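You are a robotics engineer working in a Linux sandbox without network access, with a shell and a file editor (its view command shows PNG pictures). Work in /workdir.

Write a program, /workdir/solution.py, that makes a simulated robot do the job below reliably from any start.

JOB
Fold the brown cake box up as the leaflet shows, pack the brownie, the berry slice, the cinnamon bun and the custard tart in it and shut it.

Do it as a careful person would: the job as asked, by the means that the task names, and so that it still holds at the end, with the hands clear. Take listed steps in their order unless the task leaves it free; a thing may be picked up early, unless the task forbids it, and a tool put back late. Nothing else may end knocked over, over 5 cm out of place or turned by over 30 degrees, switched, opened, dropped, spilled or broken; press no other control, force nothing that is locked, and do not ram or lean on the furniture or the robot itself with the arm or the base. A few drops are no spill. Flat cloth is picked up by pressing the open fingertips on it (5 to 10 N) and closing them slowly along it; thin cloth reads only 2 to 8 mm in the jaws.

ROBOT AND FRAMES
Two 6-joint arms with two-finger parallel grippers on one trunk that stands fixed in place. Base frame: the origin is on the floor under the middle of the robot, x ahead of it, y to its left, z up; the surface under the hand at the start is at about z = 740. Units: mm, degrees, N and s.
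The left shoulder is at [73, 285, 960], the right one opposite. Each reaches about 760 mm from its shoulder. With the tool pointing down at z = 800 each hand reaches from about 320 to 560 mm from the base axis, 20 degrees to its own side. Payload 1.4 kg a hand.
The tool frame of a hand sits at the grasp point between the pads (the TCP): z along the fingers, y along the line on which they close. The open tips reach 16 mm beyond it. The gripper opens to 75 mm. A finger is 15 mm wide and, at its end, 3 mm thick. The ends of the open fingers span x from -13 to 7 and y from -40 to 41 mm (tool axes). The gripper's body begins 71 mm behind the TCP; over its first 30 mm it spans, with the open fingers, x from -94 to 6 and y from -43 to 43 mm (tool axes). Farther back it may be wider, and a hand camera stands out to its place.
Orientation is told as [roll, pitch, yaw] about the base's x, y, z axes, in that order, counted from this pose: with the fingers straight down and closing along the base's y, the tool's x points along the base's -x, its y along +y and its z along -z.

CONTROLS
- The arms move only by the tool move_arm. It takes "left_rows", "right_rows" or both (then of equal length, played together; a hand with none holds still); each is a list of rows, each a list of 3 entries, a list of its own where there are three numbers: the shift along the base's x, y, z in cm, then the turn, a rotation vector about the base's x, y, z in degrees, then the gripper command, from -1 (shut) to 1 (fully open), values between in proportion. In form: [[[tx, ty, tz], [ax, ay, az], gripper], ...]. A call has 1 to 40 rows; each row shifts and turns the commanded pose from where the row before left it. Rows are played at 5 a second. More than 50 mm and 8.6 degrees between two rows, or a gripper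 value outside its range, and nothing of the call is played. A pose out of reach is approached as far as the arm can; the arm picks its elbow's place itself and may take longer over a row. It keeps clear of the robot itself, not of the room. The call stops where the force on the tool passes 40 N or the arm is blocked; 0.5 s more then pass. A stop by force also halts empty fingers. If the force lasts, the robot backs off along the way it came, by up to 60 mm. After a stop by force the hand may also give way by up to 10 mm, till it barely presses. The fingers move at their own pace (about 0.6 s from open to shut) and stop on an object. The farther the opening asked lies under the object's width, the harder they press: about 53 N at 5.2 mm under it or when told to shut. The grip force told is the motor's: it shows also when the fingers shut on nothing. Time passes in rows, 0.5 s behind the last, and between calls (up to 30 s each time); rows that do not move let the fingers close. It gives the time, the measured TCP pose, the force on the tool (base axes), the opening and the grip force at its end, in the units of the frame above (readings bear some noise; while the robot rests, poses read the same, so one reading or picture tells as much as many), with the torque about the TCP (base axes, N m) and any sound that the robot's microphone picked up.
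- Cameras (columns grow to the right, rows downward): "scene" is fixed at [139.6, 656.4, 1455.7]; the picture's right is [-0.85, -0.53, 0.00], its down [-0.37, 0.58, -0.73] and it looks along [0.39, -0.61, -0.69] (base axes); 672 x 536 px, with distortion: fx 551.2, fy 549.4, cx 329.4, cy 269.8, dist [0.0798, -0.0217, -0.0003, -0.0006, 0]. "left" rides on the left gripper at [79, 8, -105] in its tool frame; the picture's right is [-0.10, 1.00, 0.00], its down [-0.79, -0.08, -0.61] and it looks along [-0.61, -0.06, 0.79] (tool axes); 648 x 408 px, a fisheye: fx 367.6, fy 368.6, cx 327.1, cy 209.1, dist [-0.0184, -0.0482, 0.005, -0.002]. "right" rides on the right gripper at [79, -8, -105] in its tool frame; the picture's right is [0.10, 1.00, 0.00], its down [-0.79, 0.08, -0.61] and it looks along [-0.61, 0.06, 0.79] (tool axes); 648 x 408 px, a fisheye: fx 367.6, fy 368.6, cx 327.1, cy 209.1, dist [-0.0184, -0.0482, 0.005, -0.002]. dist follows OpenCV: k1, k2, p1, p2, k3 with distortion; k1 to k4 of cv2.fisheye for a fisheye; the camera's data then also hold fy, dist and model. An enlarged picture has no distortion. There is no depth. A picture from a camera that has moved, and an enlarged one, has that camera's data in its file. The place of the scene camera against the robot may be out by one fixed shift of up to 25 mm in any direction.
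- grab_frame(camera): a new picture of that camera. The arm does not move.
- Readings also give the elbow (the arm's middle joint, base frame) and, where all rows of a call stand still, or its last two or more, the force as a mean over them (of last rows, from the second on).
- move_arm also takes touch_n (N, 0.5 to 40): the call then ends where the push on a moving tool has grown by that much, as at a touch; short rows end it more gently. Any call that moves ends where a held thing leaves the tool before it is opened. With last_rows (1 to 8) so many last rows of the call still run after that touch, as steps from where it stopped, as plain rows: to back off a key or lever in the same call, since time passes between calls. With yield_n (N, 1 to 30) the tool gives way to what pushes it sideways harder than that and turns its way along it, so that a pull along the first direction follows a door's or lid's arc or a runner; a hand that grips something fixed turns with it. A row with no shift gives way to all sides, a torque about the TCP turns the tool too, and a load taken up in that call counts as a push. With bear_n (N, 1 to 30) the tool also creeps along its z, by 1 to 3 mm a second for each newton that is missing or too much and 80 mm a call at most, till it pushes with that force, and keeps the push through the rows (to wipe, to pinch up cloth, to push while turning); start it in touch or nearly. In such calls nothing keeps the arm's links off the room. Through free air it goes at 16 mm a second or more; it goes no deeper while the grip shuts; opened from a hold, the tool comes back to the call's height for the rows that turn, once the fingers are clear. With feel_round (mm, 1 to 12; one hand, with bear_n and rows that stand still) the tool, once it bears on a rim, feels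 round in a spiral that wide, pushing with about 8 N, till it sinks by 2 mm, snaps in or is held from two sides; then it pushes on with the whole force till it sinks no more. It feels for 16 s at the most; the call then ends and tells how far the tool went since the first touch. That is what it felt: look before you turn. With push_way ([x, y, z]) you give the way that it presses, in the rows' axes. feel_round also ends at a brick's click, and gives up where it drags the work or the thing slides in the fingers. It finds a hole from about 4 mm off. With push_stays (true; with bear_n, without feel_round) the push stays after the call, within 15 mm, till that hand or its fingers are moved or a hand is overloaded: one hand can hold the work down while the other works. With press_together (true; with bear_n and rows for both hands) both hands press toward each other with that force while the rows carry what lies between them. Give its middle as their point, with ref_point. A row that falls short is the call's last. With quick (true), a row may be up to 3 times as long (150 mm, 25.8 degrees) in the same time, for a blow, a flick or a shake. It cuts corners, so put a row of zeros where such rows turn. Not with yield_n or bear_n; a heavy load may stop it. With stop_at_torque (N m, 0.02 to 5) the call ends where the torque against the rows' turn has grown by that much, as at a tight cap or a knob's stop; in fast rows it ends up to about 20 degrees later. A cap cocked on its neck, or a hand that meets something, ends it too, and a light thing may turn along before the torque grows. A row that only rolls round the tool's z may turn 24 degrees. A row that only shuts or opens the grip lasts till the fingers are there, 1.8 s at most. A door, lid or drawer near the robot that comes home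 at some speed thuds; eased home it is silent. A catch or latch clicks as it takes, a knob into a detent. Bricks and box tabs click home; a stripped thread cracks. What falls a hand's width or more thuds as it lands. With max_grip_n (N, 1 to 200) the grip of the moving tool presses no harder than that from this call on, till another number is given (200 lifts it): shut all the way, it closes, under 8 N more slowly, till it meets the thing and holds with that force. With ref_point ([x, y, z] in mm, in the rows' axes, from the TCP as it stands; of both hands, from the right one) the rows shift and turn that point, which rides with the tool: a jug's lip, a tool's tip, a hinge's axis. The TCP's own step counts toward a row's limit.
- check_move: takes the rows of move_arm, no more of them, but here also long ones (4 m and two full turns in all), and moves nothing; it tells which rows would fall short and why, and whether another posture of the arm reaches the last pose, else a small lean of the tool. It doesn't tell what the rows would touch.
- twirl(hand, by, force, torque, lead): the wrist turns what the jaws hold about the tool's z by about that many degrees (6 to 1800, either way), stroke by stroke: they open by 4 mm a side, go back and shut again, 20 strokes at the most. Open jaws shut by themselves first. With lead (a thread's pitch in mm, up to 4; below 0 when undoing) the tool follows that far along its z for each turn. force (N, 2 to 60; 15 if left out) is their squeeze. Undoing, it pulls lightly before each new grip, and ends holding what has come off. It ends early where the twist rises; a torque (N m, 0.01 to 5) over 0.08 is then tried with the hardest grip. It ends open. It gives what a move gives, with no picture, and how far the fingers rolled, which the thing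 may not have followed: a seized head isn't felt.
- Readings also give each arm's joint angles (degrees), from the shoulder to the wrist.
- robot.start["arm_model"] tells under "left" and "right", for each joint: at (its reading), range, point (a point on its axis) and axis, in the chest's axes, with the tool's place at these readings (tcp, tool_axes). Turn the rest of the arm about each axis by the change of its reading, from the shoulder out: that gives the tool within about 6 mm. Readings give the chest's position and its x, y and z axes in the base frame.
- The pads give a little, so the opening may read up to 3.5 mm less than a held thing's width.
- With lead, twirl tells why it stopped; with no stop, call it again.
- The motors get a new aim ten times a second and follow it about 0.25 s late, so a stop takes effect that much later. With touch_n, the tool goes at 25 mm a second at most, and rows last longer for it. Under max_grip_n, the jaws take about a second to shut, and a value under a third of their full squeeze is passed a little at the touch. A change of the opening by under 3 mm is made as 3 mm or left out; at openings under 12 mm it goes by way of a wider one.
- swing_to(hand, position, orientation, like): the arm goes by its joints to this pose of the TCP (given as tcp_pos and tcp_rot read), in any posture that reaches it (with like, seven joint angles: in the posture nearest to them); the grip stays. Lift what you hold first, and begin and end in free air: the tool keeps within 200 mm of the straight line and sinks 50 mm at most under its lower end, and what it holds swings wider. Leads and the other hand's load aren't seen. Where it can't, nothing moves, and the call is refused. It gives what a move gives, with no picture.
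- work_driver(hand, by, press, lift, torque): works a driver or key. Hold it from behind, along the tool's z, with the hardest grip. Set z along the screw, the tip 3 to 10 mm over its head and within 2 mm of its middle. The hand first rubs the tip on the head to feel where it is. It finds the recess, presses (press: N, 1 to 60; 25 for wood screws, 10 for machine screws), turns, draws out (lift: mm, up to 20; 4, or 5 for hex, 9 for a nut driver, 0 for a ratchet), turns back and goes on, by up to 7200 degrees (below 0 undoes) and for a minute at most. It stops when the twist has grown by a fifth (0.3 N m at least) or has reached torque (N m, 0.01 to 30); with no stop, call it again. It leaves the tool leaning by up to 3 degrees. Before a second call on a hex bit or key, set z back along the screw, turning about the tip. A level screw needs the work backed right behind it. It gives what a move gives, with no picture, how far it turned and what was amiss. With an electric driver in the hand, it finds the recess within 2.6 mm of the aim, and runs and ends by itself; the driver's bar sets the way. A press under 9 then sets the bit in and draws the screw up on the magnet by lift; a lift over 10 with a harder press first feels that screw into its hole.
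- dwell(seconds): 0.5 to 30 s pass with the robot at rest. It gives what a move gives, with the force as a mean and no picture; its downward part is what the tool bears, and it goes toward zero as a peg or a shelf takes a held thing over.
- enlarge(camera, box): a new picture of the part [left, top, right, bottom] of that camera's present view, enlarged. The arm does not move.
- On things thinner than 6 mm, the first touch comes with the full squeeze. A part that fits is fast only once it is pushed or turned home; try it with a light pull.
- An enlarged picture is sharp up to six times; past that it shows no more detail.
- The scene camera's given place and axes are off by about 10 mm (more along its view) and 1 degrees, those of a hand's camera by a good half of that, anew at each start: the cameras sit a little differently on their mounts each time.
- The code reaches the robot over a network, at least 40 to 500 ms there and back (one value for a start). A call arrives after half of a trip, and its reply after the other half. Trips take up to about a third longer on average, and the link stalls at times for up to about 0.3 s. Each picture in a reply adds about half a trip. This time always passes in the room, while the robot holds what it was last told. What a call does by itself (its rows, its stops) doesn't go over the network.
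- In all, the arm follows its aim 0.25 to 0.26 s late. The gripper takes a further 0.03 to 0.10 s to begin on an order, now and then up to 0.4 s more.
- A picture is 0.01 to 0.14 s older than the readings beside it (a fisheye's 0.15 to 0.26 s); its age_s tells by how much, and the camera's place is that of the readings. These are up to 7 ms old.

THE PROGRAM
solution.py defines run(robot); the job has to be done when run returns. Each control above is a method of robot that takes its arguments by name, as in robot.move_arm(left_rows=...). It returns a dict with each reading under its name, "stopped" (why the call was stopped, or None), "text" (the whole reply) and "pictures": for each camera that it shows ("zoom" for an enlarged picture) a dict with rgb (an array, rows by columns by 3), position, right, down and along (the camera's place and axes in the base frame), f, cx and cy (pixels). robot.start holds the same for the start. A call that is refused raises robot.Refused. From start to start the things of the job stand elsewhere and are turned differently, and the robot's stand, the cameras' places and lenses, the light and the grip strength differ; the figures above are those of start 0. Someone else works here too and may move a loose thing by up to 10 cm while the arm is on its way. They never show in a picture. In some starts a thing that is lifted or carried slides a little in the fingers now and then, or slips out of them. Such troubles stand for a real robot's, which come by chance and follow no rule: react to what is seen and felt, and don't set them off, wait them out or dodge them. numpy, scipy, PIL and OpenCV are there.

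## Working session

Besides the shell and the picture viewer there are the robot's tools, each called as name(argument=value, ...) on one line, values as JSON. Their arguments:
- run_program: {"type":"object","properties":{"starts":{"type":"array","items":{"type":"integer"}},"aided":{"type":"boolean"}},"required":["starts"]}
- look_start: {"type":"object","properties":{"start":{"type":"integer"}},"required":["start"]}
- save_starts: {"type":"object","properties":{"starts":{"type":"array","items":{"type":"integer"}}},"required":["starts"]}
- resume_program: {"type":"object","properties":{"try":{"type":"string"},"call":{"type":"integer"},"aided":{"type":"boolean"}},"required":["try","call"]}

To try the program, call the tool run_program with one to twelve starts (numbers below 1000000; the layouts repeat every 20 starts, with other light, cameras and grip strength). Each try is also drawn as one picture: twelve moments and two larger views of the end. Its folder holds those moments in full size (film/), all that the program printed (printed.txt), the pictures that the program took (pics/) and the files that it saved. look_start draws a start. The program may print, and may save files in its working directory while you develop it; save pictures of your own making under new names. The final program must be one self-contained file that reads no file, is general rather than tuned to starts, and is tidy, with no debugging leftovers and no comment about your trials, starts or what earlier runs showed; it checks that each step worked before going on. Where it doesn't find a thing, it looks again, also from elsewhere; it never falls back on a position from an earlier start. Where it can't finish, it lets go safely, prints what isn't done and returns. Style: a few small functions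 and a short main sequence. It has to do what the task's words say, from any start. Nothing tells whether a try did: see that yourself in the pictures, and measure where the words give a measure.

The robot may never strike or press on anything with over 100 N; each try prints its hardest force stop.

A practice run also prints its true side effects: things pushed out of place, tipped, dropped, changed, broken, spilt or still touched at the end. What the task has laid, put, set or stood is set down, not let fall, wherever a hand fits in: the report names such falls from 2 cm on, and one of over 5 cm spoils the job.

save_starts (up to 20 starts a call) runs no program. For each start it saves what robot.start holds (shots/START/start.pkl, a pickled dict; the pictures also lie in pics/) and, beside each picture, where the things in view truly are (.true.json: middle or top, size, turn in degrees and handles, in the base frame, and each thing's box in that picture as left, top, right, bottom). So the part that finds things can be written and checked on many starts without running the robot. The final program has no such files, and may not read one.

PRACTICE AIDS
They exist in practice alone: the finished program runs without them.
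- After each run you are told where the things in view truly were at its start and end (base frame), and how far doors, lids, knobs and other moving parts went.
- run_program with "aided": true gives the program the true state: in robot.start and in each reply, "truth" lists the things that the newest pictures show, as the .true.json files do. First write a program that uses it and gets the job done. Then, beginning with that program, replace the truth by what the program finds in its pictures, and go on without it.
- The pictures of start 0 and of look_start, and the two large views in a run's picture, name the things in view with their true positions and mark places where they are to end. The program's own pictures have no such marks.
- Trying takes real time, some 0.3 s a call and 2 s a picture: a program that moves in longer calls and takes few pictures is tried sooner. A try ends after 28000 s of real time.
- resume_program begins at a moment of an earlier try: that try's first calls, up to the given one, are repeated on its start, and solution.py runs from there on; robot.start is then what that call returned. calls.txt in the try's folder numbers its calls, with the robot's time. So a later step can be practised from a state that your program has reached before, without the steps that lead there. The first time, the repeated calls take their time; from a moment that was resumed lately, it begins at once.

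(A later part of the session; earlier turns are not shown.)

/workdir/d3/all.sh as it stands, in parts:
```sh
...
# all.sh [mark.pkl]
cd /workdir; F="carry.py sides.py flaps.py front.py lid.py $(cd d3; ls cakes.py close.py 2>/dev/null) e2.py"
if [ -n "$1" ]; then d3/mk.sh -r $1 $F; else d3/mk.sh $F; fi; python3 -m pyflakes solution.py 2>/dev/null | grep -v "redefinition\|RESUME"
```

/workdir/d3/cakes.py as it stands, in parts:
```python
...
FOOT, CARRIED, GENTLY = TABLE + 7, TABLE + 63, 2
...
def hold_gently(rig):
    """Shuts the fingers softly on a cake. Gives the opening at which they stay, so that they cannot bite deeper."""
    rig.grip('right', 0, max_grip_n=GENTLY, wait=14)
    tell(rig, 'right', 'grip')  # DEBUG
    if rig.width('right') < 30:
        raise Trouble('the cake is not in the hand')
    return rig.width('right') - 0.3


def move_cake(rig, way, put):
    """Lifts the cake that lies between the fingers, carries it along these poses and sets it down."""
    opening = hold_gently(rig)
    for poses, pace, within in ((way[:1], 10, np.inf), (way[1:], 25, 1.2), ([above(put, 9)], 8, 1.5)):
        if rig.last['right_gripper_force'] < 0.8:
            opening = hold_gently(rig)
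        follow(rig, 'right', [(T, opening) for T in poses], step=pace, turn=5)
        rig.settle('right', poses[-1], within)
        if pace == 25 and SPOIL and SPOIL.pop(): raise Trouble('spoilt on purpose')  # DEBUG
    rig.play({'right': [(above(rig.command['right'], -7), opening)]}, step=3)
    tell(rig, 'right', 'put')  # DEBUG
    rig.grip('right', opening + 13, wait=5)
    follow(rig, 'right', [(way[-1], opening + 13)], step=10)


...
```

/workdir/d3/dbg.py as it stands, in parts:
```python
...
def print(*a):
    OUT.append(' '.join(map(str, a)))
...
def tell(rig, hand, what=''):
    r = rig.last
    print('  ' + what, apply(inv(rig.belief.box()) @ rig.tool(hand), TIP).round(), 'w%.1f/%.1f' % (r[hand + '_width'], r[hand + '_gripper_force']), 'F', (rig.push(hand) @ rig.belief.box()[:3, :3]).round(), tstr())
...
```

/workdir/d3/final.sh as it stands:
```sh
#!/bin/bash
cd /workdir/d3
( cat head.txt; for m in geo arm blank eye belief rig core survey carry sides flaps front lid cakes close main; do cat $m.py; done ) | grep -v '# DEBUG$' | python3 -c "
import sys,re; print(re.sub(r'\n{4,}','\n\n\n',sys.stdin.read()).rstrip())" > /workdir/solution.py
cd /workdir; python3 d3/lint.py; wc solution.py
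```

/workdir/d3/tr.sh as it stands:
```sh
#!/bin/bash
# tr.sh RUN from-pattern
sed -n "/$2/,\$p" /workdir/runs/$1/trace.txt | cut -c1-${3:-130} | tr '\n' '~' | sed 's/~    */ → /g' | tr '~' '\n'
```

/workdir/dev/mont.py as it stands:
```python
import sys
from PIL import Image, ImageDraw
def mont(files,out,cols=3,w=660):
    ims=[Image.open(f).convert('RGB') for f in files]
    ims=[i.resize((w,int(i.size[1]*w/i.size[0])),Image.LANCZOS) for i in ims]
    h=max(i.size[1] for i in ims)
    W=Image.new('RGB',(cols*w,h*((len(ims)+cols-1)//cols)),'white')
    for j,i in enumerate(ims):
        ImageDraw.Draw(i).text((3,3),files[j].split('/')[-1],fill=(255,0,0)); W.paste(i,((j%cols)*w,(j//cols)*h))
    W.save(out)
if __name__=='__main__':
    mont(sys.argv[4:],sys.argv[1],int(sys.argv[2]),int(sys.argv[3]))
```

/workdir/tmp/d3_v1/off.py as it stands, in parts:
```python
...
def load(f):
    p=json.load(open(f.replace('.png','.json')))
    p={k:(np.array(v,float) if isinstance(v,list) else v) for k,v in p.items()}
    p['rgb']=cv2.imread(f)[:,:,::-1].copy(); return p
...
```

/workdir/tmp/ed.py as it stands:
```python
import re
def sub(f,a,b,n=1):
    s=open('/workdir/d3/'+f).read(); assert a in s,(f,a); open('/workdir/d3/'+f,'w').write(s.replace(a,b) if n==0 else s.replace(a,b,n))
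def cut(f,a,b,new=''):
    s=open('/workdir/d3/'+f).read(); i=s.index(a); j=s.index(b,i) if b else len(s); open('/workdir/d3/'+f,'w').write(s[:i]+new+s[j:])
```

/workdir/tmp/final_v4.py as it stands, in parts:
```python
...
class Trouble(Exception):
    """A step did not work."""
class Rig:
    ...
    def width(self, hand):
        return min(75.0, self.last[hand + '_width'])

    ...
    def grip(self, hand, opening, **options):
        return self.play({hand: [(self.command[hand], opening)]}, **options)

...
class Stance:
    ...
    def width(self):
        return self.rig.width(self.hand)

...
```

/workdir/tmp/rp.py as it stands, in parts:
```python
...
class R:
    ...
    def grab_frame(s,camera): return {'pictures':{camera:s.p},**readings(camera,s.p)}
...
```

resume_program(try="105_start348", call=513)

```text
start 348: the program ran to its end; ended at 1237 s after 75 calls; force stops 0; side effects: cinnamon bun is still touched; picture: runs/107_start348/film.png
truly, at the start (base frame, mm): brown cake box middle [421.0, 246.0, 741.0], turned -10.0 degrees; brownie middle [485.0, -137.0, 759.0], turned -7.0 degrees; brown cake box inside top [421.0, 247.0, 743.0], turned -10.0 degrees; berry slice middle [573.0, -152.0, 759.0], turned -13.0 degrees; cinnamon bun middle [469.0, -230.0, 761.0], turned 10.0 degrees; custard tart middle [556.0, -244.0, 759.0], turned -10.0 degrees; brown cake box inner wall middle [389.0, 74.0, 741.0], turned to 0.0 degrees (shut 90.0, open 0.0); brown cake box wall top middle [394.0, 102.0, 741.0], turned to -0.0 degrees (shut 90.0, open 0.0); brown cake box left front ear middle [290.0, 150.0, 741.0], turned to -0.0 degrees (shut 90.0, open 0.0); brown cake box front wall middle [400.0, 130.0, 741.0], turned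 to -0.0 degrees (shut 90.0, open 0.0); serving slate middle [521.0, -191.0, 744.0], turned -10.0 degrees; brown cake box left side middle [311.0, 266.0, 741.0], turned to 0.0 degrees (shut 90.0, open 0.0); brown cake box right front ear middle [510.0, 110.0, 741.0], turned to -0.0 degrees (shut 90.0, open 0.0); brown cake box right side middle [531.0, 225.0, 741.0], turned to 0.0 degrees (shut 90.0, open 0.0); brown cake box left back ear middle [332.0, 381.0, 741.0], turned to 0.0 degrees (shut 90.0, open 0.0); brown cake box back wall middle [442.0, 361.0, 741.0], turned to -0.0 degrees (shut 90.0, open 0.0)
truly, at the end (base frame, mm): brown cake box middle [377.0, 86.0, 741.0], turned -26.0 degrees; brownie middle [485.0, -137.0, 759.0], turned -7.0 degrees; brown cake box inside top [378.0, 87.0, 743.0], turned -26.0 degrees; berry slice middle [573.0, -152.0, 759.0], turned -13.0 degrees; cinnamon bun middle [467.0, -230.0, 762.0], turned 10.0 degrees; custard tart middle [556.0, -244.0, 759.0], turned -10.0 degrees; serving slate middle [521.0, -191.0, 744.0], turned -10.0 degrees; brown cake box front wall middle [336.0, 3.0, 767.0], turned to 89.5 degrees (shut 90.0, open 0.0); brown cake box wall top middle [337.0, 6.0, 793.0], turned to 83.0 degrees (shut 90.0, open 0.0); brown cake box inner wall middle [339.0, 10.0, 768.0], turned to 96.2 degrees (shut 90.0, open 0.0); brown cake box right side middle [455.0, 47.0, 767.0], turned to 89.0 degrees (shut 90.0, open 0.0); brown cake box left lid wing middle [383.0, 277.0, 840.0], turned to 96.4 degrees (shut 90.0, open 0.0); brown cake box lid flap middle [478.0, 289.0, 917.0], turned to 59.3 degrees (shut 90.0, open 0.0); brown cake box right back ear middle [468.0, 138.0, 767.0], turned to 91.4 degrees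 (shut 90.0, open 0.0); brown cake box left side middle [299.0, 124.0, 767.0], turned to 90.0 degrees (shut 90.0, open 0.0); brown cake box lid middle [461.0, 254.0, 826.0], turned to 42.7 degrees (shut 90.0, open 0.0)
truly, parts that move: brown cake box inner wall turns from 90 (shut) to 0 (open) degrees: 0 at the start, 0 to 96.2 on the way, 96.2 at the end; brown cake box wall top turns from 90 (shut) to 0 (open) degrees: -0 at the start, -0 to 83 on the way, 83 at the end; brown cake box left front ear turns from 90 (shut) to 0 (open) degrees: -0 at the start, -0 to -0 on the way, -0 at the end; brown cake box front wall turns from 90 (shut) to 0 (open) degrees: -0 at the start, -0 to 89.5 on the way, 89.5 at the end; brown cake box left side turns from 90 (shut) to 0 (open) degrees: 0 at the start, 0 to 90 on the way, 90 at the end; brown cake box right front ear turns from 90 (shut) to 0 (open) degrees: -0 at the start, -0 to -0 on the way, -0 at the end; brown cake box right side turns from 90 (shut) to 0 (open) degrees: 0 at the start, 0 to 89 on the way, 89 at the end; brown cake box left back ear turns from 90 (shut) to 0 (open) degrees: 0 at the start, 0 to 0 on the way, 0 at the end
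lift 49.0/1.1
shake 49.0/1.1 49.0/1.3 49.0/1.0 49.0/1.2 49.0/1.1
regrip 49.0/1.7 49.0/1.5 49.0/1.2 49.0/1.2 49.0/1.7 49.0/0.4 49.0/0.9 49.0/1.3
down 49.0/1.4
49.3/1.4 49.3/0.9 44.5/3.6 44.5/3.6
46.1/2.1 46.1/2.6 46.1/2.4 46.1/2.4
47.4/1.8 47.4/1.7 47.4/1.9 47.4/2.3
46.1/2.4 46.1/2.7 46.1/3.0 46.1/3.1
46.2/2.4 46.2/2.8 46.2/2.0 46.2/2.2
47.4/1.8 47.4/1.5 47.4/1.8 47.4/2.0
45.7/3.2 45.7/2.1 45.7/2.7 45.7/2.5
49.1/1.2 49.1/1.5 44.4/4.5 44.4/4.0
47.4/1.9 47.4/1.8 47.4/1.7 47.4/2.2
46.2/2.8 46.2/2.3 46.2/2.7 46.2/2.3
46.2/2.1 46.2/2.3 46.2/2.6 46.2/2.9
46.6/2.4 46.4/2.3 46.6/3.0 46.6/2.8
```

```bash
cd /workdir && cat > solution.py <<'E'
def run(robot):
    r = robot.start
    print([l for l in r['text'].split('\n') if not l.startswith(('left_', 'chest'))])
    robot.grab_frame(camera='right')
E
```

```text
(no output)
```

resume_program(try="105_start348", call=517)

```text
start 348: the program ran to its end; ended at 1057 s after 1 calls; force stops 0; side effects: cinnamon bun is still touched; picture: runs/108_start348/film.png
truly, at the start (base frame, mm): brown cake box middle [421.0, 246.0, 741.0], turned -10.0 degrees; brownie middle [485.0, -137.0, 759.0], turned -7.0 degrees; brown cake box inside top [421.0, 247.0, 743.0], turned -10.0 degrees; berry slice middle [573.0, -152.0, 759.0], turned -13.0 degrees; cinnamon bun middle [469.0, -230.0, 761.0], turned 10.0 degrees; custard tart middle [556.0, -244.0, 759.0], turned -10.0 degrees; brown cake box inner wall middle [389.0, 74.0, 741.0], turned to 0.0 degrees (shut 90.0, open 0.0); brown cake box wall top middle [394.0, 102.0, 741.0], turned to -0.0 degrees (shut 90.0, open 0.0); brown cake box left front ear middle [290.0, 150.0, 741.0], turned to -0.0 degrees (shut 90.0, open 0.0); brown cake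 box front wall middle [400.0, 130.0, 741.0], turned to -0.0 degrees (shut 90.0, open 0.0); serving slate middle [521.0, -191.0, 744.0], turned -10.0 degrees; brown cake box left side middle [311.0, 266.0, 741.0], turned to 0.0 degrees (shut 90.0, open 0.0); brown cake box right front ear middle [510.0, 110.0, 741.0], turned to -0.0 degrees (shut 90.0, open 0.0); brown cake box right side middle [531.0, 225.0, 741.0], turned to 0.0 degrees (shut 90.0, open 0.0); brown cake box left back ear middle [332.0, 381.0, 741.0], turned to 0.0 degrees (shut 90.0, open 0.0); brown cake box back wall middle [442.0, 361.0, 741.0], turned to -0.0 degrees (shut 90.0, open 0.0)
truly, at the end (base frame, mm): brown cake box middle [377.0, 86.0, 741.0], turned -26.0 degrees; brown cake box inside top [378.0, 87.0, 743.0], turned -26.0 degrees; berry slice middle [573.0, -152.0, 759.0], turned -13.0 degrees; cinnamon bun middle [362.0, 132.0, 813.0], turned 136.0 degrees; custard tart middle [556.0, -244.0, 759.0], turned -10.0 degrees; brown cake box left side middle [299.0, 124.0, 767.0], turned to 90.0 degrees (shut 90.0, open 0.0); brown cake box left back ear middle [364.0, 190.0, 767.0], turned to 89.7 degrees (shut 90.0, open 0.0); brown cake box back wall middle [429.0, 190.0, 748.0], turned to 14.0 degrees (shut 90.0, open 0.0); brown cake box right back ear middle [468.0, 138.0, 767.0], turned to 91.4 degrees (shut 90.0, open 0.0); brown cake box wall top middle [337.0, 6.0, 793.0], turned to 83.0 degrees (shut 90.0, open 0.0); brown cake box inner wall middle [339.0, 10.0, 768.0], turned to 96.2 degrees (shut 90.0, open 0.0); brown cake box left front ear middle [286.0, 32.0, 767.0], turned to 89.6 degrees (shut 90.0, open 0.0); brown cake box right side middle [455.0, 47.0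, 767.0], turned to 89.0 degrees (shut 90.0, open 0.0); brown cake box front wall middle [336.0, 3.0, 767.0], turned to 89.5 degrees (shut 90.0, open 0.0); brown cake box left lid wing middle [383.0, 277.0, 840.0], turned to 96.4 degrees (shut 90.0, open 0.0); brown cake box lid middle [461.0, 254.0, 826.0], turned to 42.7 degrees (shut 90.0, open 0.0)
truly, parts that move: brown cake box inner wall turns from 90 (shut) to 0 (open) degrees: 0 at the start, 0 to 96.2 on the way, 96.2 at the end; brown cake box wall top turns from 90 (shut) to 0 (open) degrees: -0 at the start, -0 to 83 on the way, 83 at the end; brown cake box left front ear turns from 90 (shut) to 0 (open) degrees: -0 at the start, -0 to 89.6 on the way, 89.6 at the end; brown cake box front wall turns from 90 (shut) to 0 (open) degrees: -0 at the start, -0 to 89.5 on the way, 89.5 at the end; brown cake box left side turns from 90 (shut) to 0 (open) degrees: 0 at the start, 0 to 90 on the way, 90 at the end; brown cake box right front ear turns from 90 (shut) to 0 (open) degrees: -0 at the start, -0 to -0 on the way, -0 at the end; brown cake box right side turns from 90 (shut) to 0 (open) degrees: 0 at the start, 0 to 89 on the way, 89 at the end; brown cake box left back ear turns from 90 (shut) to 0 (open) degrees: 0 at the start, 0 to 89.7 on the way, 89.7 at the end
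['clock: 1057.2', 'right_tcp_pos: [364.0, 123.0, 827.2]', 'right_tcp_rot: [0.2, -23.1, 64.5]', 'right_ft_force: [-1.4, -1.6, -0.6]', 'right_mean force: [-1.4, -1.81, -0.22]', 'right_moment: [-0.01, -0.04, 0.0]', 'right_width: 49.0', 'right_gripper_force: 1.3', 'right_joint angles: [53.7, 50.4, 0.0, 67.7, 39.2, 85.6, -9.9]', 'right_elbow: [191.9, -119.9, 1128.0]', "right joints allow a turn about the tool's z of: [130.0, -110.0]"]
```

resume_program(try="105_start348", call=570)

```text
start 348: the program ran to its end; ended at 1171 s after 1 calls; force stops 1, the hardest at 52 N; side effects: cinnamon bun broken; cake slate is still touched; cinnamon bun was dropped, not set down; cinnamon bun was let fall 7 cm into its place; picture: runs/109_start348/film.png
truly, at the start (base frame, mm): brown cake box middle [421.0, 246.0, 741.0], turned -10.0 degrees; brownie middle [485.0, -137.0, 759.0], turned -7.0 degrees; brown cake box inside top [421.0, 247.0, 743.0], turned -10.0 degrees; berry slice middle [573.0, -152.0, 759.0], turned -13.0 degrees; cinnamon bun middle [469.0, -230.0, 761.0], turned 10.0 degrees; custard tart middle [556.0, -244.0, 759.0], turned -10.0 degrees; brown cake box inner wall middle [389.0, 74.0, 741.0], turned to 0.0 degrees (shut 90.0, open 0.0); brown cake box wall top middle [394.0, 102.0, 741.0], turned to -0.0 degrees (shut 90.0, open 0.0); brown cake box left front ear middle [290.0, 150.0, 741.0], turned to -0.0 degrees (shut 90.0, open 0.0); brown cake box front wall middle [400.0, 130.0, 741.0], turned to -0.0 degrees (shut 90.0, open 0.0); serving slate middle [521.0, -191.0, 744.0], turned -10.0 degrees; brown cake box left side middle [311.0, 266.0, 741.0], turned to 0.0 degrees (shut 90.0, open 0.0); brown cake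 box right front ear middle [510.0, 110.0, 741.0], turned to -0.0 degrees (shut 90.0, open 0.0); brown cake box right side middle [531.0, 225.0, 741.0], turned to 0.0 degrees (shut 90.0, open 0.0); brown cake box left back ear middle [332.0, 381.0, 741.0], turned to 0.0 degrees (shut 90.0, open 0.0); brown cake box back wall middle [442.0, 361.0, 741.0], turned to -0.0 degrees (shut 90.0, open 0.0)
truly, at the end (base frame, mm): brown cake box middle [359.0, 209.0, 741.0], turned -52.0 degrees; brownie middle [486.0, -135.0, 759.0], turned -7.0 degrees; brown cake box inside top [361.0, 210.0, 743.0], turned -52.0 degrees; berry slice middle [569.0, -151.0, 759.0], turned -13.0 degrees; cinnamon bun middle [372.0, 240.0, 757.0], turned 64.0 degrees; custard tart middle [548.0, -233.0, 759.0], turned -11.0 degrees; serving slate middle [522.0, -191.0, 744.0], turned -10.0 degrees; brown cake box left lid wing middle [450.0, 381.0, 838.0], turned to 96.4 degrees (shut 90.0, open 0.0); brown cake box right side middle [413.0, 140.0, 767.0], turned to 89.1 degrees (shut 90.0, open 0.0); brown cake box left side middle [306.0, 277.0, 767.0], turned to 90.0 degrees (shut 90.0, open 0.0); brown cake box left back ear middle [393.0, 309.0, 767.0], turned to 89.7 degrees (shut 90.0, open 0.0); brown cake box right front ear middle [325.0, 109.0, 767.0], turned to 89.6 degrees (shut 90.0, open 0.0); brown cake box lid flap middle [543.0, 353.0, 913.0], turned to 59.2 degrees (shut 90.0, open 0.0); brown cake box lid middle [510.0, 327.0, 824.0], turned to 41.0 degrees (shut 90.0, open 0.0); brown cake box right back ear middle [464.0, 217.0, 767.0], turned to 91.4 degrees (shut 90.0, open 0.0); brown cake box back wall middle [451.0, 281.0, 747.0], turned to 13.3 degrees (shut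 90.0, open 0.0)
truly, parts that move: brown cake box inner wall turns from 90 (shut) to 0 (open) degrees: 0 at the start, 0 to 96.2 on the way, 96.2 at the end; brown cake box wall top turns from 90 (shut) to 0 (open) degrees: -0 at the start, -0 to 83 on the way, 83 at the end; brown cake box left front ear turns from 90 (shut) to 0 (open) degrees: -0 at the start, -0 to -0 on the way, -0 at the end; brown cake box front wall turns from 90 (shut) to 0 (open) degrees: -0 at the start, -0 to 89.5 on the way, 89.5 at the end; brown cake box left side turns from 90 (shut) to 0 (open) degrees: 0 at the start, 0 to 90 on the way, 90 at the end; brown cake box right front ear turns from 90 (shut) to 0 (open) degrees: -0 at the start, -0 to 89.6 on the way, 89.6 at the end; brown cake box right side turns from 90 (shut) to 0 (open) degrees: 0 at the start, 0 to 89.1 on the way, 89.1 at the end; brown cake box left back ear turns from 90 (shut) to 0 (open) degrees: 0 at the start, 0 to 89.7 on the way, 89.7 at the end
['clock: 1171.3', 'right_tcp_pos: [560.2, -148.7, 759.1]', 'right_tcp_rot: [2.7, -20.7, 77.4]', 'right_ft_force: [-1.4, -3.1, 24.3]', 'right_mean force: [-1.4, -3.53, 24.7]', 'right_moment: [0.03, 0.39, 0.07]', 'right_width: 66.3', 'right_gripper_force: 3.0', 'right_joint angles: [14.7, 68.2, 0.0, 48.1, 56.4, 70.4, -61.9]', 'right_elbow: [315.9, -232.9, 1058.0]', "right joints allow a turn about the tool's z of: [40.0, -50.0]", 'stops so far: 1, the hardest at 52 N']
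```

```bash
cd /workdir && cp tmp/final_v4.py solution.py; grep -l "not in the hand" runs/*/printed.txt runs/*/trace.txt | sed 's/\/[a-z]*.txt//' | sort -u | while read d; do echo $d $(cat $d/trace.txt 2>/dev/null | grep -c "not in the hand") $(grep -c "not in the hand" $d/printed.txt) $(grep -h "GENTLY = " $d/solution.py | sed 's/.*,//'); done; echo; for r in $(ls runs | sed 's/_.*//' | uniq | tail -40); do n=$(cat runs/${r}_*/trace.txt 2>/dev/null | grep -c "^  put "); [ $n -gt 0 ] && echo -n "$r:$n "; done; echo; d3/tr.sh 102_start335 "mark f" | sed -n '5,14p'
```

```text
runs/085_start42 2 0 3
runs/090_start115 1 0 3
runs/092_start120 1 0 3
runs/098_start322 0 1 3
runs/098_start329 0 1 3
runs/105_start342 0 1 2
runs/105_start348 0 2 2

083:4 085:21 086:26 087:16 090:35 091:43 092:40 093:5 102:28 103:4 104:6 
  grip [ 185. -132.   14.] w46.1/3.1 F [-0.  0. -1.] T[383 79 741 -27.0 back=15]
  put [-35.  38.  17.] w46.1/3.9 F [ 1.  0. -1.] T[383 79 741 -27.0 ]
  room 36 (25, 270, 0)
  berry slice off [17.8 23.1] (25, 270, 0)
Another try to pack a cake: the berry slice is not where it was.
  berry slice off [ 5.  -2.5] (25, 270, 0)
  grip [ 231. -185.   15.] w53.4/2.0 F [ 0. -1. -2.] T[383 79 741 -27.0 ]
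  put [34. 39. 16.] w53.4/1.4 F [-0. -1. -1.] T[383 79 741 -27.0 ]
  room 20 (25, 150, 0)
  cinnamon bun off [ 8.  -0.1] (25, 150, 0)
```

```bash
cd /workdir && for r in 085_start42 090_start115 092_start120; do echo == $r; grep -B4 "not in the hand" runs/$r/trace.txt | cut -c1-110; done; P=$(ls runs/105_start342/pics/*right.png | tail -17 | head -6); echo $P; python3 dev/mont.py tmp/m.png 3 430 $P
```

```text
== 085_start42
  ! 1104 ['right hand out of reach: row 7 (row 7: joint 4 at its end (1 is at the shoulder); short by 8.0 mm a
  room 16 (25, 330)
  custard tart off [-3.4  1.7] (25, 330) above
  grip [ 277. -115.   21.] w18.1/2 F [ -0.   3. -11.] T[413 86 741 -25.0 back=14]
Another try to pack a cake: the custard tart is not in the hand.
--
  ! 1269 ['right hand out of reach: row 7 (row 7: joint 4 at its end (1 is at the shoulder); short by 8.0 mm a
  room 15 (30, 300)
  custard tart off [0.3 4.7] (30, 300) above
  grip [ 293. -118.   26.] w0.0/39 F [-2. -1. -3.] T[413 86 741 -25.0 ]
Another try to pack a cake: the custard tart is not in the hand.
== 090_start115
  place room 13 [370.  80. -25.]
  room 23 (25, 180)
  custard tart off [-8.5  1.1] (25, 180)
  grip [ 181. -130.   16.] w46.8/3 F [-0.  1. -1.] T[390 82 741 -28.0 back=14 lid=45]
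Another try to pack a cake: the custard tart is not in the hand.
== 092_start120
  put [-34.  40.  18.] w37.2/9 F [-0.  0. -3.] T[364 107 741 -25.0 ]
  room 30 (25, 0, 0)
  custard tart off [-3.3 -4.8] (25, 0, 0)
  grip [ 215. -352.   20.] w43.3/4 F [ 1.  0. -1.] T[364 107 741 -25.0 ]
Another try to pack a cake: the custard tart is not in the hand.
runs/105_start342/pics/506_right.png runs/105_start342/pics/508_right.png runs/105_start342/pics/510_right.png runs/105_start342/pics/513_right.png runs/105_start342/pics/516_right.png runs/105_start342/pics/530_right.png
```

View /workdir/tmp/m.png

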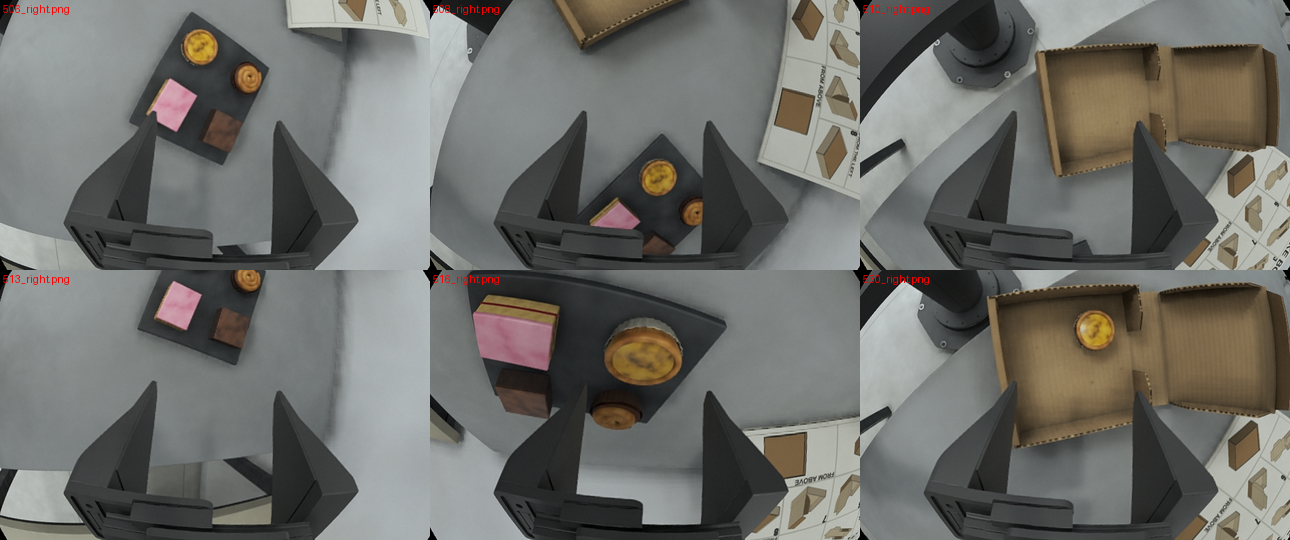

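```bash
cd /workdir && cat > solution.py <<'E'
import numpy as np
def run(robot):
    def s(r): return '%.1f/%.1f' % (r['right_width'], r['right_gripper_force']) + ('!' if r.get('stopped') else '')
    def go(ws, **k):
        return robot.move_arm(right_rows=[[[0, 0, 0], [0, 0, 0], w / 37.5 - 1] for w in ws], **k)
    for cap in (2, 2.5, 3.5):
        out = []
        for _ in range(20):
            go([75] * 3, max_grip_n=200)
            r = go([0] * 15, max_grip_n=2)
            if r['right_width'] > 48 or len(out) < 3: out.append(s(r) + '>' + s(go([r['right_width'] - 3] * 6, max_grip_n=cap)))
        print(cap, *out)
E
```

```text
(no output)
```

resume_program(try="105_start348", call=513)

```text
start 348: the program ran to its end; ended at 1474 s after 134 calls; force stops 0; side effects: cinnamon bun broken; cinnamon bun is still touched; picture: runs/110_start348/film.png
truly, at the start (base frame, mm): brown cake box middle [421.0, 246.0, 741.0], turned -10.0 degrees; brownie middle [485.0, -137.0, 759.0], turned -7.0 degrees; brown cake box inside top [421.0, 247.0, 743.0], turned -10.0 degrees; berry slice middle [573.0, -152.0, 759.0], turned -13.0 degrees; cinnamon bun middle [469.0, -230.0, 761.0], turned 10.0 degrees; custard tart middle [556.0, -244.0, 759.0], turned -10.0 degrees; brown cake box inner wall middle [389.0, 74.0, 741.0], turned to 0.0 degrees (shut 90.0, open 0.0); brown cake box wall top middle [394.0, 102.0, 741.0], turned to -0.0 degrees (shut 90.0, open 0.0); brown cake box left front ear middle [290.0, 150.0, 741.0], turned to -0.0 degrees (shut 90.0, open 0.0); brown cake box front wall middle [400.0, 130.0, 741.0], turned to -0.0 degrees (shut 90.0, open 0.0); serving slate middle [521.0, -191.0, 744.0], turned -10.0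 degrees; brown cake box left side middle [311.0, 266.0, 741.0], turned to 0.0 degrees (shut 90.0, open 0.0); brown cake box right front ear middle [510.0, 110.0, 741.0], turned to -0.0 degrees (shut 90.0, open 0.0); brown cake box right side middle [531.0, 225.0, 741.0], turned to 0.0 degrees (shut 90.0, open 0.0); brown cake box left back ear middle [332.0, 381.0, 741.0], turned to 0.0 degrees (shut 90.0, open 0.0); brown cake box back wall middle [442.0, 361.0, 741.0], turned to -0.0 degrees (shut 90.0, open 0.0)
truly, at the end (base frame, mm): brown cake box middle [377.0, 86.0, 741.0], turned -26.0 degrees; brownie middle [485.0, -137.0, 759.0], turned -7.0 degrees; brown cake box inside top [378.0, 87.0, 743.0], turned -26.0 degrees; berry slice middle [573.0, -152.0, 759.0], turned -13.0 degrees; cinnamon bun middle [469.0, -231.0, 762.0], turned 12.0 degrees; custard tart middle [556.0, -244.0, 759.0], turned -10.0 degrees; serving slate middle [521.0, -191.0, 744.0], turned -10.0 degrees; brown cake box front wall middle [336.0, 3.0, 767.0], turned to 89.5 degrees (shut 90.0, open 0.0); brown cake box wall top middle [337.0, 6.0, 793.0], turned to 83.0 degrees (shut 90.0, open 0.0); brown cake box inner wall middle [339.0, 10.0, 768.0], turned to 96.2 degrees (shut 90.0, open 0.0); brown cake box right side middle [455.0, 47.0, 767.0], turned to 89.0 degrees (shut 90.0, open 0.0); brown cake box left lid wing middle [383.0, 277.0, 840.0], turned to 96.4 degrees (shut 90.0, open 0.0); brown cake box lid flap middle [478.0, 289.0, 917.0], turned to 59.3 degrees (shut 90.0, open 0.0); brown cake box right back ear middle [468.0, 138.0, 767.0], turned to 91.4 degrees (shut 90.0, open 0.0); brown cake box left side middle [299.0, 124.0, 767.0], turned to 90.0 degrees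 (shut 90.0, open 0.0); brown cake box lid middle [461.0, 254.0, 826.0], turned to 42.7 degrees (shut 90.0, open 0.0)
truly, parts that move: brown cake box inner wall turns from 90 (shut) to 0 (open) degrees: 0 at the start, 0 to 96.2 on the way, 96.2 at the end; brown cake box wall top turns from 90 (shut) to 0 (open) degrees: -0 at the start, -0 to 83 on the way, 83 at the end; brown cake box left front ear turns from 90 (shut) to 0 (open) degrees: -0 at the start, -0 to -0 on the way, -0 at the end; brown cake box front wall turns from 90 (shut) to 0 (open) degrees: -0 at the start, -0 to 89.5 on the way, 89.5 at the end; brown cake box left side turns from 90 (shut) to 0 (open) degrees: 0 at the start, 0 to 90 on the way, 90 at the end; brown cake box right front ear turns from 90 (shut) to 0 (open) degrees: -0 at the start, -0 to -0 on the way, -0 at the end; brown cake box right side turns from 90 (shut) to 0 (open) degrees: 0 at the start, 0 to 89 on the way, 89 at the end; brown cake box left back ear turns from 90 (shut) to 0 (open) degrees: 0 at the start, 0 to 0 on the way, 0 at the end
2 45.7/3.2>45.7/2.5 49.0/1.2>49.0/1.5 47.6/2.1>47.6/2.0 49.0/1.4>49.0/1.1 49.1/0.8>44.4/3.8! 49.0/1.2>49.0/1.5 49.0/0.7>49.0/1.3
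2.5 49.1/1.3>44.5/3.7! 47.3/2.5>47.3/1.6 47.4/1.7>47.4/1.6 49.0/1.1>44.4/6.5!
3.5 41.8/2.8>41.8/3.0 44.4/1.4>41.0/0.1! 37.6/3.8>37.6/3.2
```

```bash
cd /workdir && cp tmp/final_v4.py solution.py; cat > tmp/q.py <<'E'
import pickle,sys,glob,numpy as np
for f in ['runs/090_start115/log.pkl','runs/092_start120/log.pkl']:
    L=[e for e in pickle.load(open(f,'rb')) if e.get('cmd')]
    for i,e in enumerate(L[1:],1):
        if e['r']['clock']>900 and e['r']['right_width']<5 and 35<L[i-1]['r']['right_width']<56:
            print(f,[(x['r']['right_width'],x['r']['right_gripper_force'],x['r']['stopped'] and '!') for x in L[i-5:i+1]])
held=[];opn=[]
for f in glob.glob('runs/10[234]_*/log.pkl'):
    L=[e['r'] for e in pickle.load(open(f,'rb')) if e.get('cmd')]
    opn+=[r['right_gripper_force'] for r in L if r['right_width']>74]
    ws={}
    for r in L:
        if r['clock']>900 and 36<r['right_width']<55: ws.setdefault(r['right_width'],[]).append(r['right_gripper_force'])
    held+=[(round(np.mean(v),1),min(v)) for v in ws.values() if len(v)>3]
print(np.percentile(opn,[50,99,99.9,100])); print(sorted(held)[:12])
E
python3 tmp/q.py
```

```text
[0.1 0.2 0.3 0.3]
[(np.float64(1.1), 0.8), (np.float64(1.4), 0.9), (np.float64(1.5), 1.0), (np.float64(1.6), 1.1), (np.float64(1.6), 1.2), (np.float64(1.7), 1.2), (np.float64(1.7), 1.3), (np.float64(1.8), 1.3), (np.float64(1.8), 1.4), (np.float64(1.9), 1.4), (np.float64(2.0), 1.4), (np.float64(2.0), 1.4)]
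```

```bash
cd /workdir && cat > tmp/q.py <<'E'
import pickle,sys,glob,numpy as np
for f,w in [('runs/090_start115/log.pkl',46.8),('runs/092_start120/log.pkl',43.3),('runs/093_start120/log.pkl',43.7)]:
    L=[e['r'] for e in pickle.load(open(f,'rb')) if e.get('cmd')]
    i=[i for i,r in enumerate(L) if r['clock']>900 and abs(r['right_width']-w)<0.05][0]
    print(f,[(x['right_width'],x['right_gripper_force'],round(x['right_tcp_pos'][2]),x['stopped'] and '!') for x in L[i-1:i+8]])
E
python3 tmp/q.py
```

```text
runs/090_start115/log.pkl [(74.8, 0.0, 780, None), (46.8, 3.2, 780, None), (27.3, 0.0, 811, '!'), (0.0, 42.8, 834, None), (27.0, 0.1, 910, None), (75.0, 0.1, 939, None), (75.0, 0.1, 936, None), (75.0, 0.0, 988, None), (75.0, 0.1, 987, None)]
runs/092_start120/log.pkl [(74.9, 0.1, 773, None), (43.3, 3.7, 772, None), (40.7, 0.0, 829, None), (30.8, 0.0, 829, '!'), (0.0, 14.1, 831, None), (27.0, 0.1, 908, None), (74.9, 0.1, 932, None), (74.9, 0.1, 937, None), (74.9, 0.1, 979, None)]
runs/093_start120/log.pkl [(45.6, 2.5, 771, None), (43.7, 2.2, 828, '!'), (45.6, 0.1, 828, '!'), (45.6, 0.0, 828, None), (45.6, 0.0, 832, None), (45.6, 0.0, 831, None), (45.6, 0.1, 770, None), (45.6, 0.0, 768, None), (45.6, 0.1, 764, None)]
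```

```bash
cd /workdir && cat > tmp/e.py <<'E'
exec(open('tmp/ed.py').read())
sub('cakes.py','''    """Shuts the fingers softly on a cake. Gives the opening at which they stay, so that they cannot bite deeper."""
    rig.grip('right', 0, max_grip_n=GENTLY, wait=14)
    tell(rig, 'right', 'grip')  # DEBUG
    if rig.width('right') < 30:
        raise Trouble('the cake is not in the hand')
    return rig.width('right') - 0.3
''','''    """Shuts the fingers softly on a cake if they read as empty twice. Gives the opening at which they stay, so that they cannot bite deeper."""
    for opening, wait in ((rig.opening['right'], 0), (0, 14)):
        if rig.last['right_gripper_force'] < 0.45:
            rig.grip('right', opening, max_grip_n=GENTLY, wait=wait)
            if wait: tell(rig, 'right', 'grip')  # DEBUG
    if not 30 < rig.width('right') < 70:
        raise Trouble('the cake is not in the hand')
    return rig.opening['right'] or rig.width('right') - 0.3
''')
sub('cakes.py','''    opening = hold_gently(rig)
    for poses''','''    for poses''')
sub('cakes.py','''        if rig.last['right_gripper_force'] < 0.8:
            opening = hold_gently(rig)
''','''        opening = hold_gently(rig)
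''')
E
python3 tmp/e.py; d3/final.sh; cp solution.py tmp/final_v5.py; diff tmp/final_v4.py solution.py; head -30 solution.py; grep -n "#" solution.py | grep -v "# -----" | cut -c1-190
```

```text
unused globals: ['panel_shape']
Belief unused members: set()
Trouble unused members: set()
Rig unused members: set()
Stance unused members: set()
long lines: 3 max 170
 1889 12740 94207 solution.py
1739,1741c1739,1743
<     """Shuts the fingers softly on a cake. Gives the opening at which they stay, so that they cannot bite deeper."""
<     rig.grip('right', 0, max_grip_n=GENTLY, wait=14)
<     if rig.width('right') < 30:
---
>     """Shuts the fingers softly on a cake if they read as empty twice. Gives the opening at which they stay, so that they cannot bite deeper."""
>     for opening, wait in ((rig.opening['right'], 0), (0, 14)):
>         if rig.last['right_gripper_force'] < 0.45:
>             rig.grip('right', opening, max_grip_n=GENTLY, wait=wait)
>     if not 30 < rig.width('right') < 70:
1743c1745
<     return rig.width('right') - 0.3
---
>     return rig.opening['right'] or rig.width('right') - 0.3
1748d1749
<     opening = hold_gently(rig)
1750,1751c1751
<         if rig.last['right_gripper_force'] < 0.8:
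<             opening = hold_gently(rig)
---
>         opening = hold_gently(rig)
"""Folds the cake box from its flat blank as the leaflet shows, packs the four cakes in it and shuts it.

Every picture of a hand camera is fitted with a model of the blank. That keeps up a belief about the box's place, its
crease angles and the arms' own errors. Each step is planned on that belief, looked at afterwards, and repeated till done.
Units: mm, degrees, N. In the box's frame x points to the right side wall, y to the lid and z up.
"""
import re
from contextlib import suppress
from copy import deepcopy
from functools import partial
from itertools import product

import cv2
import numpy as np
from scipy.spatial.transform import Rotation

X, Y, Z = np.eye(3)
DOWN = np.diag([-1.0, 1.0, -1.0])
inv = np.linalg.inv


def unit(v):
    return np.asarray(v, float) / (np.linalg.norm(v, axis=-1, keepdims=True) + 1e-12)


def pose(p=(0, 0, 0), R=np.eye(3)):
    T = np.eye(4)
    T[:3, :3], T[:3, 3] = R, p
    return T

124:STIFFNESS = np.array([4000, 6000, 6000, 350, 330, 200.0])  # N mm a degree
221:# The box's frame lies on the table under the middle of its floor: x toward the right side, y toward the lid.
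434:ARM_ERRORS = np.array([1, 1, 1, 2, 2, 2, 5, 5, 3])  # of the six joints and of the shoulder's place
730:# A track is a list of parts, a part a list of (pose, opening); the first part brings the hand to the card.
731:# A step offers its tracks as tracks(box, angles), each under a key.
1091:    aside = {(('side', 1),): 60, (('side', -1),): -35}.get(tuple(belief.unsure()), 0)  # brings a side wall's end out from behind the fingers
1270:    for _ in range(2 * (angle < 4)):  # lets the hand settle on both fingertips
1387:ROLLED = {'front': (70, 12), 'rim': (66, 10), 'inner': (84, 14)}  # held by its tabs, or sprung open
1613:    hue[(sample(pic['grey'], project(pic, apply(inv(camera), grid))) > 243) & (blue > 0.8 * red)] = 1.4  # icing, in glare
1775:        move_cake(rig, way[:1] * 2, taken)  # a cake that is still in the hand goes back to its place
```

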